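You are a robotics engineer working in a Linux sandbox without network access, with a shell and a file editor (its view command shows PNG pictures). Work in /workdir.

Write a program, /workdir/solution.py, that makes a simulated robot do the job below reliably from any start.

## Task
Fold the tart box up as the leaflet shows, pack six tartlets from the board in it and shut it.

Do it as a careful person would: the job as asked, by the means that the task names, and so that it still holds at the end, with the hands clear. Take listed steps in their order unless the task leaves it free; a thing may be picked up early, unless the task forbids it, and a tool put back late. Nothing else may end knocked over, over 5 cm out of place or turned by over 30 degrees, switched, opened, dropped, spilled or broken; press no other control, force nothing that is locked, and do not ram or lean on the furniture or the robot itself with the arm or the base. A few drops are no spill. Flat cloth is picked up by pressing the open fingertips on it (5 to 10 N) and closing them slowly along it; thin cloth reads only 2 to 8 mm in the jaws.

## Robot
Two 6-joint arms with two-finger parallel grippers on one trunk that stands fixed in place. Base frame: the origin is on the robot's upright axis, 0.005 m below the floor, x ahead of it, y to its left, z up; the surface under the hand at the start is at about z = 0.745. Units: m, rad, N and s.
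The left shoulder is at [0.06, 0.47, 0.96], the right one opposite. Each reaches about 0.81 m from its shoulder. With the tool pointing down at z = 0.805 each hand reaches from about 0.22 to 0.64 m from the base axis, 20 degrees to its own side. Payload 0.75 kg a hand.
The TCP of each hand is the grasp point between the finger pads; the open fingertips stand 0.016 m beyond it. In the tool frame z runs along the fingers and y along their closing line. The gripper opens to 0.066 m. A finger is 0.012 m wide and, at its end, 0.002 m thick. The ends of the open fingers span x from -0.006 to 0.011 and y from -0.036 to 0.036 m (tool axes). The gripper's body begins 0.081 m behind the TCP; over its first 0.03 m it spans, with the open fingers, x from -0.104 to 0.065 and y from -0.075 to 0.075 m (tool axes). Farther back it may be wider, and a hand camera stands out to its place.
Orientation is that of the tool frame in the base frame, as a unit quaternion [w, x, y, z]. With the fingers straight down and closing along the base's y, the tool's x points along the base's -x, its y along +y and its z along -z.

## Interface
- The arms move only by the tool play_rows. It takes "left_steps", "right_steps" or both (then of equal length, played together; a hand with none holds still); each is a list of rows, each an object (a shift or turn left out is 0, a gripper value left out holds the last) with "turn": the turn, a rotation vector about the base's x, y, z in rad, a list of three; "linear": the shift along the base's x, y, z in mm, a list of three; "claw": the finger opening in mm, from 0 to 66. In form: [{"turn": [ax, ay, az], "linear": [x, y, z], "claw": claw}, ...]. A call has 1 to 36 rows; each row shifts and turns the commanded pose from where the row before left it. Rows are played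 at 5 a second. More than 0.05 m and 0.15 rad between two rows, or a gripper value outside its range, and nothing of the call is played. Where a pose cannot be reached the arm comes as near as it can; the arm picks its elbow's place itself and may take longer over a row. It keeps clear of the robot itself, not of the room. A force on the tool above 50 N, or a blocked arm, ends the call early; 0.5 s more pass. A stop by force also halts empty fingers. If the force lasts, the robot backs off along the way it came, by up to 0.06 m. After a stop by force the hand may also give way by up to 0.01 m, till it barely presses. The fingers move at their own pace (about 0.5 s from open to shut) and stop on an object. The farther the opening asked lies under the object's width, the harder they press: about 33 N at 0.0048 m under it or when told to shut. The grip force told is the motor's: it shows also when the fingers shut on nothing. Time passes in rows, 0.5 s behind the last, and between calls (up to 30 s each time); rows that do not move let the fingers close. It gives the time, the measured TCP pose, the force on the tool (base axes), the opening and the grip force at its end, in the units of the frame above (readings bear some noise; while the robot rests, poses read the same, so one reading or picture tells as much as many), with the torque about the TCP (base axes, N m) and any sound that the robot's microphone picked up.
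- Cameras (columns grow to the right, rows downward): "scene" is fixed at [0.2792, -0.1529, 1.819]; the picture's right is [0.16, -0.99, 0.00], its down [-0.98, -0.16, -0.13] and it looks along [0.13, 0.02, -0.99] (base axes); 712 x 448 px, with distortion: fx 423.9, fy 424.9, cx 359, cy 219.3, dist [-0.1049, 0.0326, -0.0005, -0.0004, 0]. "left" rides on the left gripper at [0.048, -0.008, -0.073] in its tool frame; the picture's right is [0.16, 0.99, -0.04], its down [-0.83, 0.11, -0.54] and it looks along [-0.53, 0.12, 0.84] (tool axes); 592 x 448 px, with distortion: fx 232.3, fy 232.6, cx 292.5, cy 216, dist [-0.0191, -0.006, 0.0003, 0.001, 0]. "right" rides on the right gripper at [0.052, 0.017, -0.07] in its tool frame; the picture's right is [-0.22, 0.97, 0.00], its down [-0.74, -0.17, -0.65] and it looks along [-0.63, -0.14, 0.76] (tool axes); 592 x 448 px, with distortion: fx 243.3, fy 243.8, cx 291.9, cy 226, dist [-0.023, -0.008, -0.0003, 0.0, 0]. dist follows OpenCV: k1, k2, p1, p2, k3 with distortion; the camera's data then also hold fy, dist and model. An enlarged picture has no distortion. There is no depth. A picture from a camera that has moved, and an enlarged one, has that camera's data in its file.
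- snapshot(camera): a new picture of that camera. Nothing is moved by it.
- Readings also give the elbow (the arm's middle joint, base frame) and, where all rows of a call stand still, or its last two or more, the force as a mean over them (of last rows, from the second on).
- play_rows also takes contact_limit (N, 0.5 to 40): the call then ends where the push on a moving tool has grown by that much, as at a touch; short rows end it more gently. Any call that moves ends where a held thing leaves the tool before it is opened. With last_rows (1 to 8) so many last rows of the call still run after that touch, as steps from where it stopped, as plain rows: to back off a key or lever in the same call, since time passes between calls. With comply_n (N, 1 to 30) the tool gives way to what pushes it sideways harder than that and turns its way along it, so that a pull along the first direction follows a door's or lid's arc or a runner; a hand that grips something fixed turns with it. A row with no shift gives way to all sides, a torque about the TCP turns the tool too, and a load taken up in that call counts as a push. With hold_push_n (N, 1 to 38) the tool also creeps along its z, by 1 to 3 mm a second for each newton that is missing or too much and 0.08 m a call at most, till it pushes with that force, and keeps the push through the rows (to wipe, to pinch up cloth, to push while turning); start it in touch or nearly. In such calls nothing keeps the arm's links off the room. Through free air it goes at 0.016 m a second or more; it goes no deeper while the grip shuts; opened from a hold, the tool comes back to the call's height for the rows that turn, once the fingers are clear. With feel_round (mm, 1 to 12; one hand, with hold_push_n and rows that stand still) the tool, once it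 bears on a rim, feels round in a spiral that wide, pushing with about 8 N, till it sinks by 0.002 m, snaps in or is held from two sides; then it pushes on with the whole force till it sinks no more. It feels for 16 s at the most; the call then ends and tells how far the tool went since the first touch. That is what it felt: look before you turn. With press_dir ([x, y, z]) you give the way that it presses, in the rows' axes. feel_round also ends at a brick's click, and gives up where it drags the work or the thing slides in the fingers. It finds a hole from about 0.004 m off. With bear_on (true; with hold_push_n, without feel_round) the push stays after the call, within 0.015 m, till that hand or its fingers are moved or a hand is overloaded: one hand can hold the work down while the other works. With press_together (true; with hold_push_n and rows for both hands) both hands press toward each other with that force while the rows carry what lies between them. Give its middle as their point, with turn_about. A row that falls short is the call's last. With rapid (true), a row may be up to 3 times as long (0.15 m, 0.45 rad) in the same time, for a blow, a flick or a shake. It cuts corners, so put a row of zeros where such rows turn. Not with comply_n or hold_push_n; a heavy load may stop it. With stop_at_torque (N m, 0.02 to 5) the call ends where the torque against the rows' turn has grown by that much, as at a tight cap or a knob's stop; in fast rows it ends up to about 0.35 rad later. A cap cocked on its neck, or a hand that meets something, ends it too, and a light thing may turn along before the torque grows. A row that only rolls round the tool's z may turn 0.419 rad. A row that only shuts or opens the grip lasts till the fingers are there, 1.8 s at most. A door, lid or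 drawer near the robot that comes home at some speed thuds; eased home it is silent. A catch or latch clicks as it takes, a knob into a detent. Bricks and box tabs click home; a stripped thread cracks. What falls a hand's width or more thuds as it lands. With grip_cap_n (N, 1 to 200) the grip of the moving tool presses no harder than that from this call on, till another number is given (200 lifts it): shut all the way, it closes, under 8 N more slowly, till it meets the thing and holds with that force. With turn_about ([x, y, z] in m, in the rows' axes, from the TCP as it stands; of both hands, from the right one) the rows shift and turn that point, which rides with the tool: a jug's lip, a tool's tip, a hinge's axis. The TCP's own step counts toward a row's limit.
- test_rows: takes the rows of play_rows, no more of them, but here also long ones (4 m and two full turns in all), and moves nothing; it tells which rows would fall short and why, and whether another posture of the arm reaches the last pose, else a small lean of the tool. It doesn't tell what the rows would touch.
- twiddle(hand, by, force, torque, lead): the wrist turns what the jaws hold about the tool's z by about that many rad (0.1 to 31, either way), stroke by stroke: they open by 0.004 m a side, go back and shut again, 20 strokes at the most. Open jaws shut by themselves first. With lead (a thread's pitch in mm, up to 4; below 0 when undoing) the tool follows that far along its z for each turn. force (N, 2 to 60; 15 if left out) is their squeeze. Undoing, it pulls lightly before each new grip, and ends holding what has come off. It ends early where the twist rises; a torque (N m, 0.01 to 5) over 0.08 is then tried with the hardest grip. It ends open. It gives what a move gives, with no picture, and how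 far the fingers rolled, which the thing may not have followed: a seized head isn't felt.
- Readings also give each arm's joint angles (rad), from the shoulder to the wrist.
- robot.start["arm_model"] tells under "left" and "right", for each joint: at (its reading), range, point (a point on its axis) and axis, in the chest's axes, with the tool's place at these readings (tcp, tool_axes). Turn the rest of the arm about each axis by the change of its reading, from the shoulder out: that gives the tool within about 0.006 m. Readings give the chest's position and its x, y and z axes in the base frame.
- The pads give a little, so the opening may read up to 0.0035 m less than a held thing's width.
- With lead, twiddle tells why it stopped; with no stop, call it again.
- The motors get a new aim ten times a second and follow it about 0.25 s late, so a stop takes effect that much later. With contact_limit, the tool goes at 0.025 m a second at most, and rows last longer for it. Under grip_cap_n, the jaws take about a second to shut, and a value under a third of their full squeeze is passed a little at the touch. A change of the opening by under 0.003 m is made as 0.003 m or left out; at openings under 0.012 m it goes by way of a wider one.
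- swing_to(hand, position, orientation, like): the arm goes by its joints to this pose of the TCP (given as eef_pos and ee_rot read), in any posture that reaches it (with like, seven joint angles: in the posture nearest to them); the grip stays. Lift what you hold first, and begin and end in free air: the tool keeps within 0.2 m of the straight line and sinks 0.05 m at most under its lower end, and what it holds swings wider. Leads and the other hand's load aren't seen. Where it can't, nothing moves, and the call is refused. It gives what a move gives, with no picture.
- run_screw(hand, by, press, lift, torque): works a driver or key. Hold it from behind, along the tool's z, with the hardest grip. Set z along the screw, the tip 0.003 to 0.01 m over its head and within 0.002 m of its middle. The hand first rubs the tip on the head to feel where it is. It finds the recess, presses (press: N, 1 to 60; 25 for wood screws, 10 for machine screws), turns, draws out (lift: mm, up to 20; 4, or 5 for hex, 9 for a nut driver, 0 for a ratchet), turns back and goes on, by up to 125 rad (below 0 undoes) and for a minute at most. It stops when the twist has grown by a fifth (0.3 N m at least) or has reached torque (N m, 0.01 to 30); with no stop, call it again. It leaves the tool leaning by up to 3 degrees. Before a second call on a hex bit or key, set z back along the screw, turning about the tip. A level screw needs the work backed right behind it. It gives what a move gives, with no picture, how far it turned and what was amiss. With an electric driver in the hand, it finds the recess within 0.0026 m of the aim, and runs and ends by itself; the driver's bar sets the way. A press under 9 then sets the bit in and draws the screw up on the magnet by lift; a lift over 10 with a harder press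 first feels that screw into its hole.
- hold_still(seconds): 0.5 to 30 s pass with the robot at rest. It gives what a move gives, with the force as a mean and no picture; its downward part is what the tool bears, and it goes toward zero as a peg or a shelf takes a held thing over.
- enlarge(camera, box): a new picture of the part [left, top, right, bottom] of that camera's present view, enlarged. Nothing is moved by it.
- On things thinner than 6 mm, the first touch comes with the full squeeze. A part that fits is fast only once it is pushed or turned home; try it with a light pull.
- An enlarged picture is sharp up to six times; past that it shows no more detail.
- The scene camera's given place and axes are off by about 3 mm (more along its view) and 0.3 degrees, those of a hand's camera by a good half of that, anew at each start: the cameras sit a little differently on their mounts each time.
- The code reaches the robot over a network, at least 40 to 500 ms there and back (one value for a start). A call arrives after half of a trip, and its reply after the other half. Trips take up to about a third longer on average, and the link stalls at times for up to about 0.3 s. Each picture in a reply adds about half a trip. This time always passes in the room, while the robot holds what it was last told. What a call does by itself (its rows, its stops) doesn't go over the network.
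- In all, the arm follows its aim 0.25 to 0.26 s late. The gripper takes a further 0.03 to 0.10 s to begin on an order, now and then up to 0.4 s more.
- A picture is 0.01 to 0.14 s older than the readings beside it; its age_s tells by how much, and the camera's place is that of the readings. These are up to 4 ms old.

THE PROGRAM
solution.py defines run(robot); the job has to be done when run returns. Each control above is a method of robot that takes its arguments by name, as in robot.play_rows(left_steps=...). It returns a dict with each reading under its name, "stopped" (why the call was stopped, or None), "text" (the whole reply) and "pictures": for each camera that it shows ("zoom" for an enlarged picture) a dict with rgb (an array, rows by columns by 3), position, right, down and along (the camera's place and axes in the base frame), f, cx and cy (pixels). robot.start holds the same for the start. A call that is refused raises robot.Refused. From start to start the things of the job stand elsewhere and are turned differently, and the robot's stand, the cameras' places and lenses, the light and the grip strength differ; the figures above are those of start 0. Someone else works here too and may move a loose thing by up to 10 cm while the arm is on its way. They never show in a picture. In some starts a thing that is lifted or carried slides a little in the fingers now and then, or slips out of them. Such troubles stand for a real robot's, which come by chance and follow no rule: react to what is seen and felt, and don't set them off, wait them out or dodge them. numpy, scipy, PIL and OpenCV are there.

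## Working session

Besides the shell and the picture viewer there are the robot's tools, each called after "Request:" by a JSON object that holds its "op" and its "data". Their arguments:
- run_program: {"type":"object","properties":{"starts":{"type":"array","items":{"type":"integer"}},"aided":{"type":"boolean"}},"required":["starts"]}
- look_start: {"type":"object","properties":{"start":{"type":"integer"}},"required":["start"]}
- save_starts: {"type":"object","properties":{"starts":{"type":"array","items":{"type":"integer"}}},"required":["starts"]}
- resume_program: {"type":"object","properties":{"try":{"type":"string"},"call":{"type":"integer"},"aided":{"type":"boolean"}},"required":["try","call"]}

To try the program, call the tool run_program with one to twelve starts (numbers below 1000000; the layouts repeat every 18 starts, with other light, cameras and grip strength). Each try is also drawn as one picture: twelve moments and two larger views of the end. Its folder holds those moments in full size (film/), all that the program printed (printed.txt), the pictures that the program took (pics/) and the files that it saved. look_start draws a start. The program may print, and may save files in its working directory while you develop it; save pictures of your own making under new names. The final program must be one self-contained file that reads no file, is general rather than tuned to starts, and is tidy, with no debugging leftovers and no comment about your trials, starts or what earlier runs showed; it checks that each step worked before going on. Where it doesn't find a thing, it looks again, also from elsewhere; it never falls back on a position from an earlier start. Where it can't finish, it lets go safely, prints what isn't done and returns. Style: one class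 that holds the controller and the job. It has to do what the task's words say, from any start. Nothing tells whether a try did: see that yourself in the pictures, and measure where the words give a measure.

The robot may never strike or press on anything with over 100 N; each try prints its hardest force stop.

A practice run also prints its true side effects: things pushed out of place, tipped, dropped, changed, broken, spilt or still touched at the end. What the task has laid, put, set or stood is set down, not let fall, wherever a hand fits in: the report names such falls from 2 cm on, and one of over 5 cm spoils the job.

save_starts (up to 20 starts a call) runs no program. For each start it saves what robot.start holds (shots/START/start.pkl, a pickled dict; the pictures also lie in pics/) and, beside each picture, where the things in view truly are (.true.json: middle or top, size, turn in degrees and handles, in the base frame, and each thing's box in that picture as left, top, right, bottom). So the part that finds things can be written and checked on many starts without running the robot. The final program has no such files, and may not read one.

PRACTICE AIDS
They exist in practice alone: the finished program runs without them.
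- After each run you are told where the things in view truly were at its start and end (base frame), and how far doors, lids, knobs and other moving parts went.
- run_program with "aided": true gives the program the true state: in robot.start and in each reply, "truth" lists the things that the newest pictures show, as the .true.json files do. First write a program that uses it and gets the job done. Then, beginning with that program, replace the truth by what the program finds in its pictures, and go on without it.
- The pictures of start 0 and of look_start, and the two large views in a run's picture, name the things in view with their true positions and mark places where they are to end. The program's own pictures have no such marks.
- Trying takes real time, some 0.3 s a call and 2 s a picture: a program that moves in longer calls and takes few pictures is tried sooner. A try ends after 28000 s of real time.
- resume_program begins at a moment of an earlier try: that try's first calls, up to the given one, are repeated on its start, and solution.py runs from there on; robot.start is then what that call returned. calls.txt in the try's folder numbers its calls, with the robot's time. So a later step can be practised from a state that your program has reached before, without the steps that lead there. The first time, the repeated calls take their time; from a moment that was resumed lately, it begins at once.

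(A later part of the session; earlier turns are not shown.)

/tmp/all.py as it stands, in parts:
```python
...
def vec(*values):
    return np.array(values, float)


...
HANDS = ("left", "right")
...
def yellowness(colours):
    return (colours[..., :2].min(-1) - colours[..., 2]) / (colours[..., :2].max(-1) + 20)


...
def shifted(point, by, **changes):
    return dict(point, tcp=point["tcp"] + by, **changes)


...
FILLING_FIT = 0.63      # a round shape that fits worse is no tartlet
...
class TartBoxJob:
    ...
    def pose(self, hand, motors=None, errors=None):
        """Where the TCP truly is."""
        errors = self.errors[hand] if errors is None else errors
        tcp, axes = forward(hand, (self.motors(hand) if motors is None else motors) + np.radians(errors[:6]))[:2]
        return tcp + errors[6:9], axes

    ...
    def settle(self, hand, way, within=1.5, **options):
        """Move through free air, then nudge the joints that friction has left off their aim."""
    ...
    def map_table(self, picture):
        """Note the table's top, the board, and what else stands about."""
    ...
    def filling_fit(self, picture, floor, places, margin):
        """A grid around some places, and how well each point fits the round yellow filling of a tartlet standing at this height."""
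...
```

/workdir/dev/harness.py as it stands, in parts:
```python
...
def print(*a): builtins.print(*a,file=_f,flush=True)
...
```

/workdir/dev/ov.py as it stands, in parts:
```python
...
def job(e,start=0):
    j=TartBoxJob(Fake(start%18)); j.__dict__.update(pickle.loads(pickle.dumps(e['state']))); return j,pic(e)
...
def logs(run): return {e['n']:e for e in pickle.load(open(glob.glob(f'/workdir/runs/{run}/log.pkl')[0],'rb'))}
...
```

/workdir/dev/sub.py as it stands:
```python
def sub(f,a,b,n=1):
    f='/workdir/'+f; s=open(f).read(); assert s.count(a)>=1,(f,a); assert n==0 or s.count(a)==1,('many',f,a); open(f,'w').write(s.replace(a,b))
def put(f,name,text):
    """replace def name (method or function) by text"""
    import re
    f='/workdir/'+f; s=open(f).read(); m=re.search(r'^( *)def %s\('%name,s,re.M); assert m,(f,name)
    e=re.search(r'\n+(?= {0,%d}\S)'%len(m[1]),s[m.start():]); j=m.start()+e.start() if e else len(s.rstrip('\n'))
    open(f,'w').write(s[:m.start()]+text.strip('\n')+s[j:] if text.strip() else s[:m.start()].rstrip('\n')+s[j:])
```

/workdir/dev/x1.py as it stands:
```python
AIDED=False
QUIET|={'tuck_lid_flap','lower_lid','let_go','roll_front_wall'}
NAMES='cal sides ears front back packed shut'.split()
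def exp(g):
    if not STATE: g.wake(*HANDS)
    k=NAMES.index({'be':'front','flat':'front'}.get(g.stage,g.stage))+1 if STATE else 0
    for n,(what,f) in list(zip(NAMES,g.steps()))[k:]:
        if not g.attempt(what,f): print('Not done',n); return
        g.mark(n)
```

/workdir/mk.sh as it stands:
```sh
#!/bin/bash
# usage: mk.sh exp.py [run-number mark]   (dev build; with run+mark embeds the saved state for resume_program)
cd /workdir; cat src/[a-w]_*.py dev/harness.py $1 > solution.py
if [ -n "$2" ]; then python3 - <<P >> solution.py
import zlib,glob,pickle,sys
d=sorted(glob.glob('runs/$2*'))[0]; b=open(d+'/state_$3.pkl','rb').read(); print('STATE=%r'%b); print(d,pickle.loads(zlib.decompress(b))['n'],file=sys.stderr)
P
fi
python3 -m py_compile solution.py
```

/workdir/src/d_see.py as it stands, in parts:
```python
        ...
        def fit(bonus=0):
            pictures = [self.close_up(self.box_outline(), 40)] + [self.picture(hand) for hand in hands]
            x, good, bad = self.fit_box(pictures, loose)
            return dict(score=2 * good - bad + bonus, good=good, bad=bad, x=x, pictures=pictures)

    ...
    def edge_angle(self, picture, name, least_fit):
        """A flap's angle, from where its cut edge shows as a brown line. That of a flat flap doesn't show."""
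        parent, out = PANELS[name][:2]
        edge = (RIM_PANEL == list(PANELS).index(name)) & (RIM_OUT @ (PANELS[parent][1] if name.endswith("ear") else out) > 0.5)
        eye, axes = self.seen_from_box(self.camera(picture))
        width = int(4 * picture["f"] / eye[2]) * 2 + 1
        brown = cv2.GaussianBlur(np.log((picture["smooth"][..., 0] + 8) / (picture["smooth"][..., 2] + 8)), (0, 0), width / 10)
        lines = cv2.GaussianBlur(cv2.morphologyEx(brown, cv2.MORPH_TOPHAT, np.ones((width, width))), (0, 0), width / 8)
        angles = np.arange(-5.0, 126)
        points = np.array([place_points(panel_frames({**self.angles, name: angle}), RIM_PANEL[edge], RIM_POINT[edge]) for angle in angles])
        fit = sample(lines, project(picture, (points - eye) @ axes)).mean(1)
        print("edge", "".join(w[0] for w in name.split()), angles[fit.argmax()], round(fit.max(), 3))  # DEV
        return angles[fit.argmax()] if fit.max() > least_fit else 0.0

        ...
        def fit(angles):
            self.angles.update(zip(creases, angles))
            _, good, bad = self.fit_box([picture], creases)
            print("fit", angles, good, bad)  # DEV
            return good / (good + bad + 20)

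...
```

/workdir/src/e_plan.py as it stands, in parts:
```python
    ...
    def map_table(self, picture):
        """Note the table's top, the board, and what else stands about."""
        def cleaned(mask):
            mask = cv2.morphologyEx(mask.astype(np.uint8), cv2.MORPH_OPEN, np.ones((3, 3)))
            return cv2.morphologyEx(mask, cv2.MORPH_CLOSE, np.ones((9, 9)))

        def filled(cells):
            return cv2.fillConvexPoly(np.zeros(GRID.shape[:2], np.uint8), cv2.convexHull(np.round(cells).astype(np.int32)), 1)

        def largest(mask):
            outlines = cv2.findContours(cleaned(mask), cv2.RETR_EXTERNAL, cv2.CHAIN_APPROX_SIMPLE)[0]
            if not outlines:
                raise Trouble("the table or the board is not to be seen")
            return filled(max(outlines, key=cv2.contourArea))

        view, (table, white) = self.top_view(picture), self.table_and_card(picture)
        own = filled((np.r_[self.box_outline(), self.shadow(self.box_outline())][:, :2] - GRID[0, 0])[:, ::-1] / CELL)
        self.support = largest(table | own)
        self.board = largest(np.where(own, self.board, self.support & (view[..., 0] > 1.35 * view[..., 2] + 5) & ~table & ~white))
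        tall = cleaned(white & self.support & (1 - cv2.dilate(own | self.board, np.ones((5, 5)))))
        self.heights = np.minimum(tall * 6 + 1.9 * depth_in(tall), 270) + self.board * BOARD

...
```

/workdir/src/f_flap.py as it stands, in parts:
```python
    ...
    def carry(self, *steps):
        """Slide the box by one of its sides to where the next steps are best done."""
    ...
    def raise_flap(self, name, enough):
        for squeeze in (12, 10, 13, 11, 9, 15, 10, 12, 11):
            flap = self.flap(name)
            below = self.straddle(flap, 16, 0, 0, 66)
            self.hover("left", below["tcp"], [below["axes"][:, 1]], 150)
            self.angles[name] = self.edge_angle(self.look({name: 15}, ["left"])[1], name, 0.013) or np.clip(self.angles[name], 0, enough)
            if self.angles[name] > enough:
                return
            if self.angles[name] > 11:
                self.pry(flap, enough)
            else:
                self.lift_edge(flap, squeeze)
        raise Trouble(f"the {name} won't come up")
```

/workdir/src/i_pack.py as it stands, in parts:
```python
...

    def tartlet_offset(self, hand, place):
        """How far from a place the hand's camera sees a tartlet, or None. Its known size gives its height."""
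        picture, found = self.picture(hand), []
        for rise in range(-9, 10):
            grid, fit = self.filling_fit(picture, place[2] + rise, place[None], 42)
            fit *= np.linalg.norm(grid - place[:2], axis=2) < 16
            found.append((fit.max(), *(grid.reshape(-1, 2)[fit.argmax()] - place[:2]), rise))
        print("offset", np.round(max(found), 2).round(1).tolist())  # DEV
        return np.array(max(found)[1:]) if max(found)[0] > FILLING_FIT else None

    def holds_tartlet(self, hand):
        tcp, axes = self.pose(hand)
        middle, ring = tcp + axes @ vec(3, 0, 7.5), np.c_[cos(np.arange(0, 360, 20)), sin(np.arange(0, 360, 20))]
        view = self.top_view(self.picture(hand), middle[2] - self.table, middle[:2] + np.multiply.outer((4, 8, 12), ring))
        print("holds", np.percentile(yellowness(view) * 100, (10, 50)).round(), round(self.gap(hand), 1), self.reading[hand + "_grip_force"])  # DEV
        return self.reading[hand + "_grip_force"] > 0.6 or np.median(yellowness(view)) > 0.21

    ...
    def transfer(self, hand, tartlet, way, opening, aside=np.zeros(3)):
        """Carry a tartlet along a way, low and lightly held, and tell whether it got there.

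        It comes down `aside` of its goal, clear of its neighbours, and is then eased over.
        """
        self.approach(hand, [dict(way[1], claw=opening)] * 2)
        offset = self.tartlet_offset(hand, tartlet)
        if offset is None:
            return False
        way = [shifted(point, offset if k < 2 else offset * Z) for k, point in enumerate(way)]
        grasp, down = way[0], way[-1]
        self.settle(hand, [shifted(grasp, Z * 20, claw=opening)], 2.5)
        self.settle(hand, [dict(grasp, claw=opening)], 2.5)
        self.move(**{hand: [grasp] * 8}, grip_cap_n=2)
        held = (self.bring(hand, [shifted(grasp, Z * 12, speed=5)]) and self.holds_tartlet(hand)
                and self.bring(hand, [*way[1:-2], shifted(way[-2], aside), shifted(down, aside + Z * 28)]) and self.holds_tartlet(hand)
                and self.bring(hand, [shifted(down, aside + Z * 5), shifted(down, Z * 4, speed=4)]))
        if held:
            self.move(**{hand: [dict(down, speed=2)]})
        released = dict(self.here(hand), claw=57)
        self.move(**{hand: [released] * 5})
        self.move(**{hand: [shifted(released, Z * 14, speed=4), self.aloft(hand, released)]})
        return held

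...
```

```bash
cd /workdir && python3 - <<'E'
exec(open('dev/sub.py').read())
sub('src/d_see.py','''        return angles[fit.argmax()] if fit.max() > least_fit else 0.0''','''        fit *= fit > np.where(angles < 60, least_fit, 0.05)     # from above, a flat flap's crease looks like a faint upright edge
        return angles[fit.argmax()] if fit.any() else 0.0''')
sub('src/e_plan.py','''        self.support = largest(table | own)
        self.board = largest(np.where(own, self.board, self.support & (view[..., 0] > 1.35 * view[..., 2] + 5) & ~table & ~white))''','''        card = np.percentile(view[own > 0], 75, axis=0)
        brown = view[..., 0] / card[0] > 1.33 * view[..., 2] / card[2] + 0.02
        self.support = largest(table | own)
        self.board = largest(np.where(own, self.board, self.support & brown & ~table & ~white))''')
E
cat dev/t_map.py; cat dev/off.py; grep -n "offset\|holds" runs/136_start213/out.txt | tr '\n' '|' | cut -c1-1500
```

```text
import sys; sys.path.insert(0,'/workdir/dev')
from dry import *
tiles=[]
for run in sys.argv[1:]:
    g=make(run); L=pickle.load(open('/workdir/runs/%s/log.pkl'%run,'rb')); p=dict(L[0]['pic']); p['rgb']=cv2.imdecode(L[0]['png'],1); p['smooth']=p['rgb'].astype(np.float32)
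    v=cv2.resize(g.top_view(p).astype(np.uint8),None,fx=2,fy=2)
    for m,c in((g.heights>0,(255,0,0)),(g.heights>100,(255,0,255)),(g.support>0,(0,0,255))):
        cv2.drawContours(v,[k*2 for k in cv2.findContours(m.astype(np.uint8),cv2.RETR_LIST,cv2.CHAIN_APPROX_NONE)[0]],-1,c,1)
    for x in range(200,900,100):
        for y in range(-500,1000,100): cv2.circle(v,((y+600)//2,(x-60)//2),3 if y==0 else 1,(0,0,0),-1)
    tiles.append(v[::-1,::-1])
cv2.imwrite('/tmp/m.png',np.vstack([np.hstack(tiles[i:i+2]) for i in range(0,len(tiles),2)])[...,::-1])
import pickle,glob,time,json,sys
for _f in sorted(glob.glob('/workdir/src/[a-w]_*.py')): globals().setdefault('_src',[]).append(open(_f).read())
open('/tmp/all.py','w').write(''.join(_src)); exec(compile(''.join(_src),'/tmp/all.py','exec'))
np.set_printoptions(suppress=True,linewidth=200,precision=2)
class Fake:
    def __init__(s,i):
        s.start=pickle.load(open(f'/workdir/shots/{i}/start.pkl','rb')); T=json.load(open(f'/workdir/shots/{i}/pics/000_scene.true.json')); s.T=T if isinstance(T,list) else T['things']
        b=[t for t in s.T if t['name']=='tart box'][0]; s.box=vec(b['centre'][0]*1000,b['centre'][1]*1000,b['yaw']); s.table=b['foot_top_z'][0]*1000
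161:offset [0.8, 1.0, -3.0, 0.0]|162:holds [21. 22.] 43.2 0.1|163:holds [1. 2.] 43.2 0.1|166:offset [0.8, 1.0, -1.0, -2.0]|168:holds [50. 55.] 42.5 2.4|169:holds [47. 52.] 42.5 2.6|172:offset [0.8, 0.0, -1.0, 1.0]|174:holds [45. 55.] 44.5 0.9|175:holds [44. 54.] 44.5 1.0|178:offset [0.8, 0.0, 0.0, 0.0]|179:holds [31. 40.] 44.7 1.5|180:holds [30. 39.] 44.7 2.3|183:offset [0.8, 0.0, -2.0, 3.0]|184:holds [40. 52.] 45.5 1.6|185:holds [43. 52.] 45.5 1.0|188:offset [0.8, 0.0, -1.0, 1.0]|190:holds [33. 44.] 42.5 3.1|191:holds [30. 40.] 42.5 2.4|194:offset [0.8, 0.0, -1.0, 1.0]|196:holds [28. 33.] 44.5 1.4|197:holds [26. 34.] 44.5 1.1|
```

```bash
cd /workdir && cat > dev/t_map2.py <<'E'
exec(open('/workdir/dev/ov.py').read())
for d in sorted(glob.glob('runs/136*')+glob.glob('runs/122*')):
    L=logs(d[5:]); out=[]; board=None
    es=[e for e in L.values() if e['pic']['camera']=='scene' and e['pic']['f']<500 and e['n']>4]
    for e in es[:1]+es[1::3]+es[-1:]:
        j,p=job(e); j.overview=p
        if board is not None: j.board=board
        try:
            j.map_table(p); board=j.board; out.append(int(j.board.sum()))
        except Trouble as t: out.append('X')
    print(d[5:],out)
E
python3 dev/t_map2.py
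```

```text
122_start200 [2782, 2807, 2817, 2818, 2810, 2800]
122_start201 []
122_start202 []
122_start203 []
122_start204 []
122_start205 [2768, 2818, 2812, 2797, 2740, 2698]
122_start206 [3053, 3100, 3107, 3119, 2984, 2935]
122_start207 [2778, 2793, 2809, 2809]
122_start208 [2762, 2819, 2819, 2825, 2820, 2818]
122_start209 [2961, 2941, 2943, 2952, 2955, 2892, 2896]
122_start210 [2723, 2696, 2694, 2704, 2705, 2679]
122_start211 []
136_start207 [2778, 2793, 2792, 2810, 2808, 2825, 2805, 2825, 2824, 2826, 2824, 2826, 2826]
136_start208 [2769, 2820, 2826, 2838, 2821, 2811, 2786]
136_start212 []
136_start213 []
136_start214 [2886, 2869, 2868, 2871, 2877, 2872, 2876]
136_start215 []
136_start216 [2764, 2809, 2823, 2734, 2714, 2705]
136_start217 []
136_start218 [2789, 2782, 2782, 2776, 2765, 2769]
136_start219 []
136_start220 [2779, 2845, 2843]
136_start221 []
```

```bash
cd /workdir && python3 - <<'E'
s=open('dev/t_map2.py').read()
s=s.replace("e['pic']['f']<500","e['pic']['f']<1.01*min(x['pic']['f'] for x in L.values() if x['pic']['camera']=='scene')")
open('dev/t_map2.py','w').write(s)
E
python3 dev/t_map2.py | grep "201\|202\|203\|204\|211\|212\|213\|215\|217\|219\|221"
```

```text
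122_start201 [2848, 2848, 2849, 2847, 2815, 2813, 2814]
122_start202 [3030, 3028, 3288, 3015]
122_start203 [2772, 2875, 2879, 2878, 2836, 2827, 2827]
122_start204 [2665, 2765, 2765, 2766, 2760, 2728, 2213, 2213]
122_start211 [2777, 2843, 2837, 2833, 2780, 2784, 2669, 3031]
136_start212 [2815, 2831, 2830, 2816, 2811, 2752, 2757]
136_start213 [2710, 2765, 2767, 2793, 2753, 2734, 2734]
136_start215 [2662, 2751, 2752, 2747, 2712, 2649, 2656]
136_start217 [2702, 2733, 2735, 2719, 2798, 2666, 2667]
136_start219 [2850, 2880, 2878, 2870, 2822, 2818]
136_start221 [2764, 2847, 2847, 2846, 2804, 2800, 2800]
```

```bash
cd /workdir && grep -H "^offset \[0\.[0-6]" runs/*/out.txt | cut -c6-70 | head -20; ls runs/136_start213; sed -n 150,166p runs/136_start213/out.txt | cut -c1-150; grep -il "someone\|moved" runs/*/*.txt runs/*/*.json 2>/dev/null | head
```

```text
110_start101/out.txt:offset [0.4, -13.0, 8.0, 9.0]
110_start127/out.txt:offset [0.4, 7.0, 13.0, -9.0]
111_start102/out.txt:offset [0.3, 0.0, -15.0, 1.0]
111_start53/out.txt:offset [0.4, 2.0, -7.0, -6.0]
136_start208/out.txt:offset [0.2, -5.0, 15.0, -6.0]
136_start212/out.txt:offset [0.3, 15.0, 5.0, 0.0]
calls.txt
film
film.png
log.pkl
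out.txt
pics
printed.txt
servo.pkl
solution.py
state_back.pkl
state_be.pkl
state_cal.pkl
state_ears.pkl
state_end.pkl
state_flat.pkl
state_front.pkl
state_packed.pkl
state_shut.pkl
state_sides.pkl
323 look (-0 -2 -0) lf~30 368/107 box=0
edge lf 75.0 0.173
334 look (0 0 0) lf~78 369/47 
== mark flat 334 t=855
338 look (1 0 0)  337/40 
349 look (3 -3 -1) bw~22 368/83 bw=26 l=-1 lf=62
== mark back 349 t=903
goal packing [372.  -20.    2.5] [17.6]
355 look (-0 -4 0)  316/121 bw=25
356 look (0 0 0) bw~25 394/36 
transfer right 11 [ 496. -149.   12.] 3 75 0
offset [0.8, 1.0, -3.0, 0.0]
holds [21. 22.] 43.2 0.1
holds [1. 2.] 43.2 0.1
378 look (-0 0 -0) bw~25 395/38 
transfer right 11 [ 521. -165.   12.] 3 -45 0
offset [0.8, 1.0, -1.0, -2.0]
runs/025_start12/out.txt
runs/026_start12/out.txt
runs/027_start12/out.txt
runs/028_start12/out.txt
runs/029_start12/out.txt
runs/033_start12/out.txt
runs/074_start1/out.txt
runs/089_start1/out.txt
```

```bash
cd /workdir && sed -n 356,372p runs/136_start213/calls.txt | cut -c1-140; for r in 136_start208 136_start212 110_start101 110_start127 111_start102 111_start53; do echo $r $(grep "^offset\|^transfer" runs/$r/out.txt | grep -n -B1 -A1 "^offset \[0\.[0-6]" | cut -c1-50); done; python3 - <<'E'
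exec(open('/workdir/dev/ov.py').read())
L=logs('136_start213')
for n in range(357,380):
    if n in L:
        e=L[n]; j,p=job(e); print(n,p['camera'],j.pose('right')[0]-Z*j.table,[np.round(np.array(t['centre'][:2])*1000).astype(int).tolist() for t in e['state']['tarts']])
E
```

```text
356 923.6 s enlarge
357 924.1 s snapshot
358 924.5 s enlarge
359 930.2 s play_rows
360 930.5 s snapshot
361 932.4 s play_rows
362 934.0 s play_rows
363 935.0 s play_rows
364 935.9 s play_rows
365 936.9 s play_rows
366 941.3 s play_rows
367 942.7 s play_rows
368 943.6 s play_rows
369 943.9 s snapshot
370 950.5 s play_rows
371 951.6 s play_rows
372 952.6 s play_rows
136_start208 9-transfer right 48 [ 460. -172. 12.] 7 0 -18 10:offset [0.2, -5.0, 15.0, -6.0] 11-transfer right 49 [ 409. -111. 12.] 7 0 -18
136_start212 3-transfer right 31 [ 360. -240. 12.] 0 0 0 4:offset [0.3, 15.0, 5.0, 0.0] 5-transfer right 33 [ 330. -246. 12.] 0 -15 0
110_start101 3-transfer left 34 [424. 56. 12.] 2 -45 0 4:offset [0.4, -13.0, 8.0, 9.0] 5-transfer left 28 [419. 26. 12.] 2 -45 0
110_start127 5-transfer right 16 [ 491. -199. 12.] 0 0 0 6:offset [0.4, 7.0, 13.0, -9.0] 7-transfer right 16 [ 469. -248. 12.] 0 0 0
111_start102 1-transfer right 20 [ 441. -285. 12.] 8 0 0 2:offset [0.3, 0.0, -15.0, 1.0] 3-transfer right 21 [ 498. -200. 12.] 8 0 0
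111_start53 5-transfer left 107 [547. 4. 12.] 10 -30 -36 6:offset [0.4, 2.0, -7.0, -6.0] 7-transfer left 108 [521. -42. 12.] 10 -60 -36
357 scene [ 297.42 -342.61  256.88] [[531, -232], [598, -152], [498, -154], [621, -256], [533, -92], [664, -208]]
358 scene [ 297.42 -342.61  256.88] [[531, -232], [598, -152], [498, -154], [621, -256], [533, -92], [664, -208]]
360 right [ 297.42 -342.61  256.88] [[531, -232], [598, -152], [498, -154], [621, -256], [533, -92], [664, -208]]
369 right [ 297.42 -342.61  256.88] [[524, -172], [598, -152], [533, -92], [621, -256], [664, -208], [531, -232]]
374 right [ 297.42 -342.61  256.88] [[524, -172], [598, -152], [533, -92], [621, -256], [664, -208], [531, -232]]
378 scene [ 297.42 -342.61  256.88] [[524, -172], [598, -152], [533, -92], [621, -256], [664, -208], [531, -232]]
379 scene [ 297.42 -342.61  256.88] [[524, -172], [598, -152], [533, -92], [621, -256], [664, -208], [531, -232]]
```

```bash
cd /workdir && python3 - <<'E'
exec(open('/workdir/dev/ov.py').read())
import builtins
for run in ('136_start213','136_start212','136_start216','136_start221','122_start204'):
    L=logs(run); ns=sorted(L); out=[]
    for n in ns:
        e=L[n]; h=e['pic']['camera']
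        if h in HANDS and 41<e['gaps'][h]<47:
            j,p=job(e); tcp,axes=j.pose(h,e['motors'][h]); m=tcp+axes@vec(3,0,6.5); place=vec(*m[:2],m[2]-j.table-19); f=[]
            for rise in range(-9,10,1):
                grid,fit=j.filling_fit(p,place[2]+rise,place[None],42); fit*=np.linalg.norm(grid-place[:2],axis=2)<16; f.append(fit.max())
            out.append(round(max(f),2))
    builtins.print(run,np.array(out))
E
```

```text
136_start213 [0.43 0.   0.75 0.7  0.78 0.8  0.73 0.68 0.79 0.81 0.67 0.57 0.64 0.6 ]
136_start212 [0.75 0.72 0.74 0.74 0.74 0.68 0.81 0.81 0.78 0.79 0.8  0.77 0.79]
136_start216 [0.81 0.75 0.79 0.78 0.8  0.82 0.78 0.79 0.8  0.79 0.8  0.79 0.82]
136_start221 [ 0.51 -0.    0.81]
122_start204 [0.72 0.77 0.69 0.61 0.65 0.   0.73 0.69 0.5  0.68 0.63 0.65 0.75 0.78 0.6  0.63]
```

```bash
cd /workdir && python3 - <<'E'
exec(open('dev/sub.py').read())
sub('src/i_pack.py','''    def tartlet_offset(self, hand, place):''','''    def tartlet_offset(self, hand, place, least_fit=FILLING_FIT):''')
sub('src/i_pack.py','''if max(found)[0] > FILLING_FIT else None''','''if max(found)[0] > least_fit else None''')
sub('src/i_pack.py','''np.round(max(found), 2).round(1).tolist())''','''np.round(max(found), 2).tolist())''')
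sub('src/i_pack.py','''        self.settle(hand, [shifted(grasp, Z * 20, claw=opening)], 2.5)
''','''        self.settle(hand, [shifted(grasp, Z * 20, claw=opening)], 2.5)
        nearer = self.tartlet_offset(hand, tartlet, 0.5)
        if nearer is None or np.linalg.norm((nearer - offset)[:2]) > 6:
            return False
''')
sub('src/i_pack.py','''np.median(yellowness(view)) > 0.21''','''np.median(yellowness(view)) > 0.23''')
sub('src/f_flap.py','''        for squeeze in (12, 10, 13, 11, 9, 15, 10, 12, 11):
            flap = self.flap(name)''','''        for squeeze in (17, 21, 14, 19, 11, 24, 16):
            self.carry(*steps)
            flap = self.flap(name)''')
E
grep -h "^holds" runs/136*/out.txt runs/122*/out.txt | tr -d '[]' | awk '$5<=0.6{printf "%s/%s/%s ",$2,$3,$5}'; grep -n "raise_flap" src/*.py
```

```text
24./28./0.1 24./28./0.0 8./8./0.0 21./22./0.1 1./2./0.1 47./57./0.5 44./52./0.1 1./20./0.2 43./49./0.5 23./31./0.4 25./31./0.6 24./29./0.5 24./29./0.4 23./29./0.5 24./31./0.5 26./27./0.3 0./1./0.0 46./56./0.2 47./56./0.6 46./57./0.3 53./63./0.2 50./54./0.6 48./53./0.6 39./55./0.4 53./61./0.6 22./42./0.1 29./43./0.1 -2./-2./0.0 36./47./0.6 34./40./0.4 34./40./0.1 33./39./0.1 21./31./0.4 33./39./0.6 34./39./0.2 33./38./0.6 -2./-1./0.0 17./24./0.6 -1./27./0.1 15./35./0.1 src/f_flap.py:155:    def raise_flap(self, name, enough):
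src/g_front.py:6:        self.raise_flap(name, 44)
src/h_back.py:40:        self.raise_flap(name, 28)
src/h_back.py:44:        self.raise_flap(name, 28)
```

```bash
cd /workdir && python3 - <<'E'
exec(open('dev/sub.py').read())
sub('src/f_flap.py','''            self.carry(*steps)
            flap = self.flap(name)''','''            flap = self.flap(name)''')
sub('src/f_flap.py','(17, 21, 14, 19, 11, 24, 16)','(17, 21, 14, 19, 11, 24, 16, 20)')
E
grep -n -A1 "goal\|Trouble" runs/136_start220/out.txt | cut -c1-110 | head -24; cat dev/x4.py
```

```text
28:Trouble folding the right side: stopped in row 12 (left hand): the force on the tool passed its limit at 50
29-79 look (-15 2 -1) rs~30 192/2 box=0
--
39:goal right side [388.  260.    2.5] [16.]
40-100 look (2 -2 -2)  279/15 
--
43:goal left side [392.  268.    2.5] [16.]
44-111 look (2 -0 -0)  275/15 
--
117:Trouble folding the left side: the left side won't come up
118-227 look (4 1 0) ls~4 275/4 box=0
--
121:goal left side [392.  268.    2.5] [16.]
122-236 look (3 0 -1)  274/10 rbe=1
123:goal left side [392.  268.    2.5] [16.]
124-241 look (1 -2 -0)  274/10 
--
197:Trouble folding the left side: the left side won't come up
198-358 look (4 2 -0) ls~4 274/5 box=0
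--
201:goal left side [392.  268.    2.5] [16.]
202-368 look (4 1 -1)  273/11 
203:goal left side [392.  268.    2.5] [16.]
204-374 look (7 -2 0)  274/10 
AIDED=False; QUIET|={'pry'}
def exp(g):
    g.wake(*HANDS); g.survey(); g.fold_sides()
```

```bash
cd /workdir && ./mk.sh dev/x1.py && cat st.sh
```

```text
#!/bin/bash
# st.sh run : one-line status per start
for d in /workdir/runs/$1*; do echo "${d##*_}: $(grep -h '^== mark' $d/out.txt | tail -2 | head -1 | cut -d' ' -f3-) | $(grep -h '^TROUBLE\|^Trouble\|held up\|Error\|^REFUSED\|^Not done\|^Packing\|^Shutting' $d/out.txt | sed 's/ (the readings are from after the stop)//; s/; the commanded pose is now the measured one//; s/.run., .exp., //' | cut -c1-${2:-130} | uniq -c | tr -s ' ' | tr '\n' ';')"; done
```

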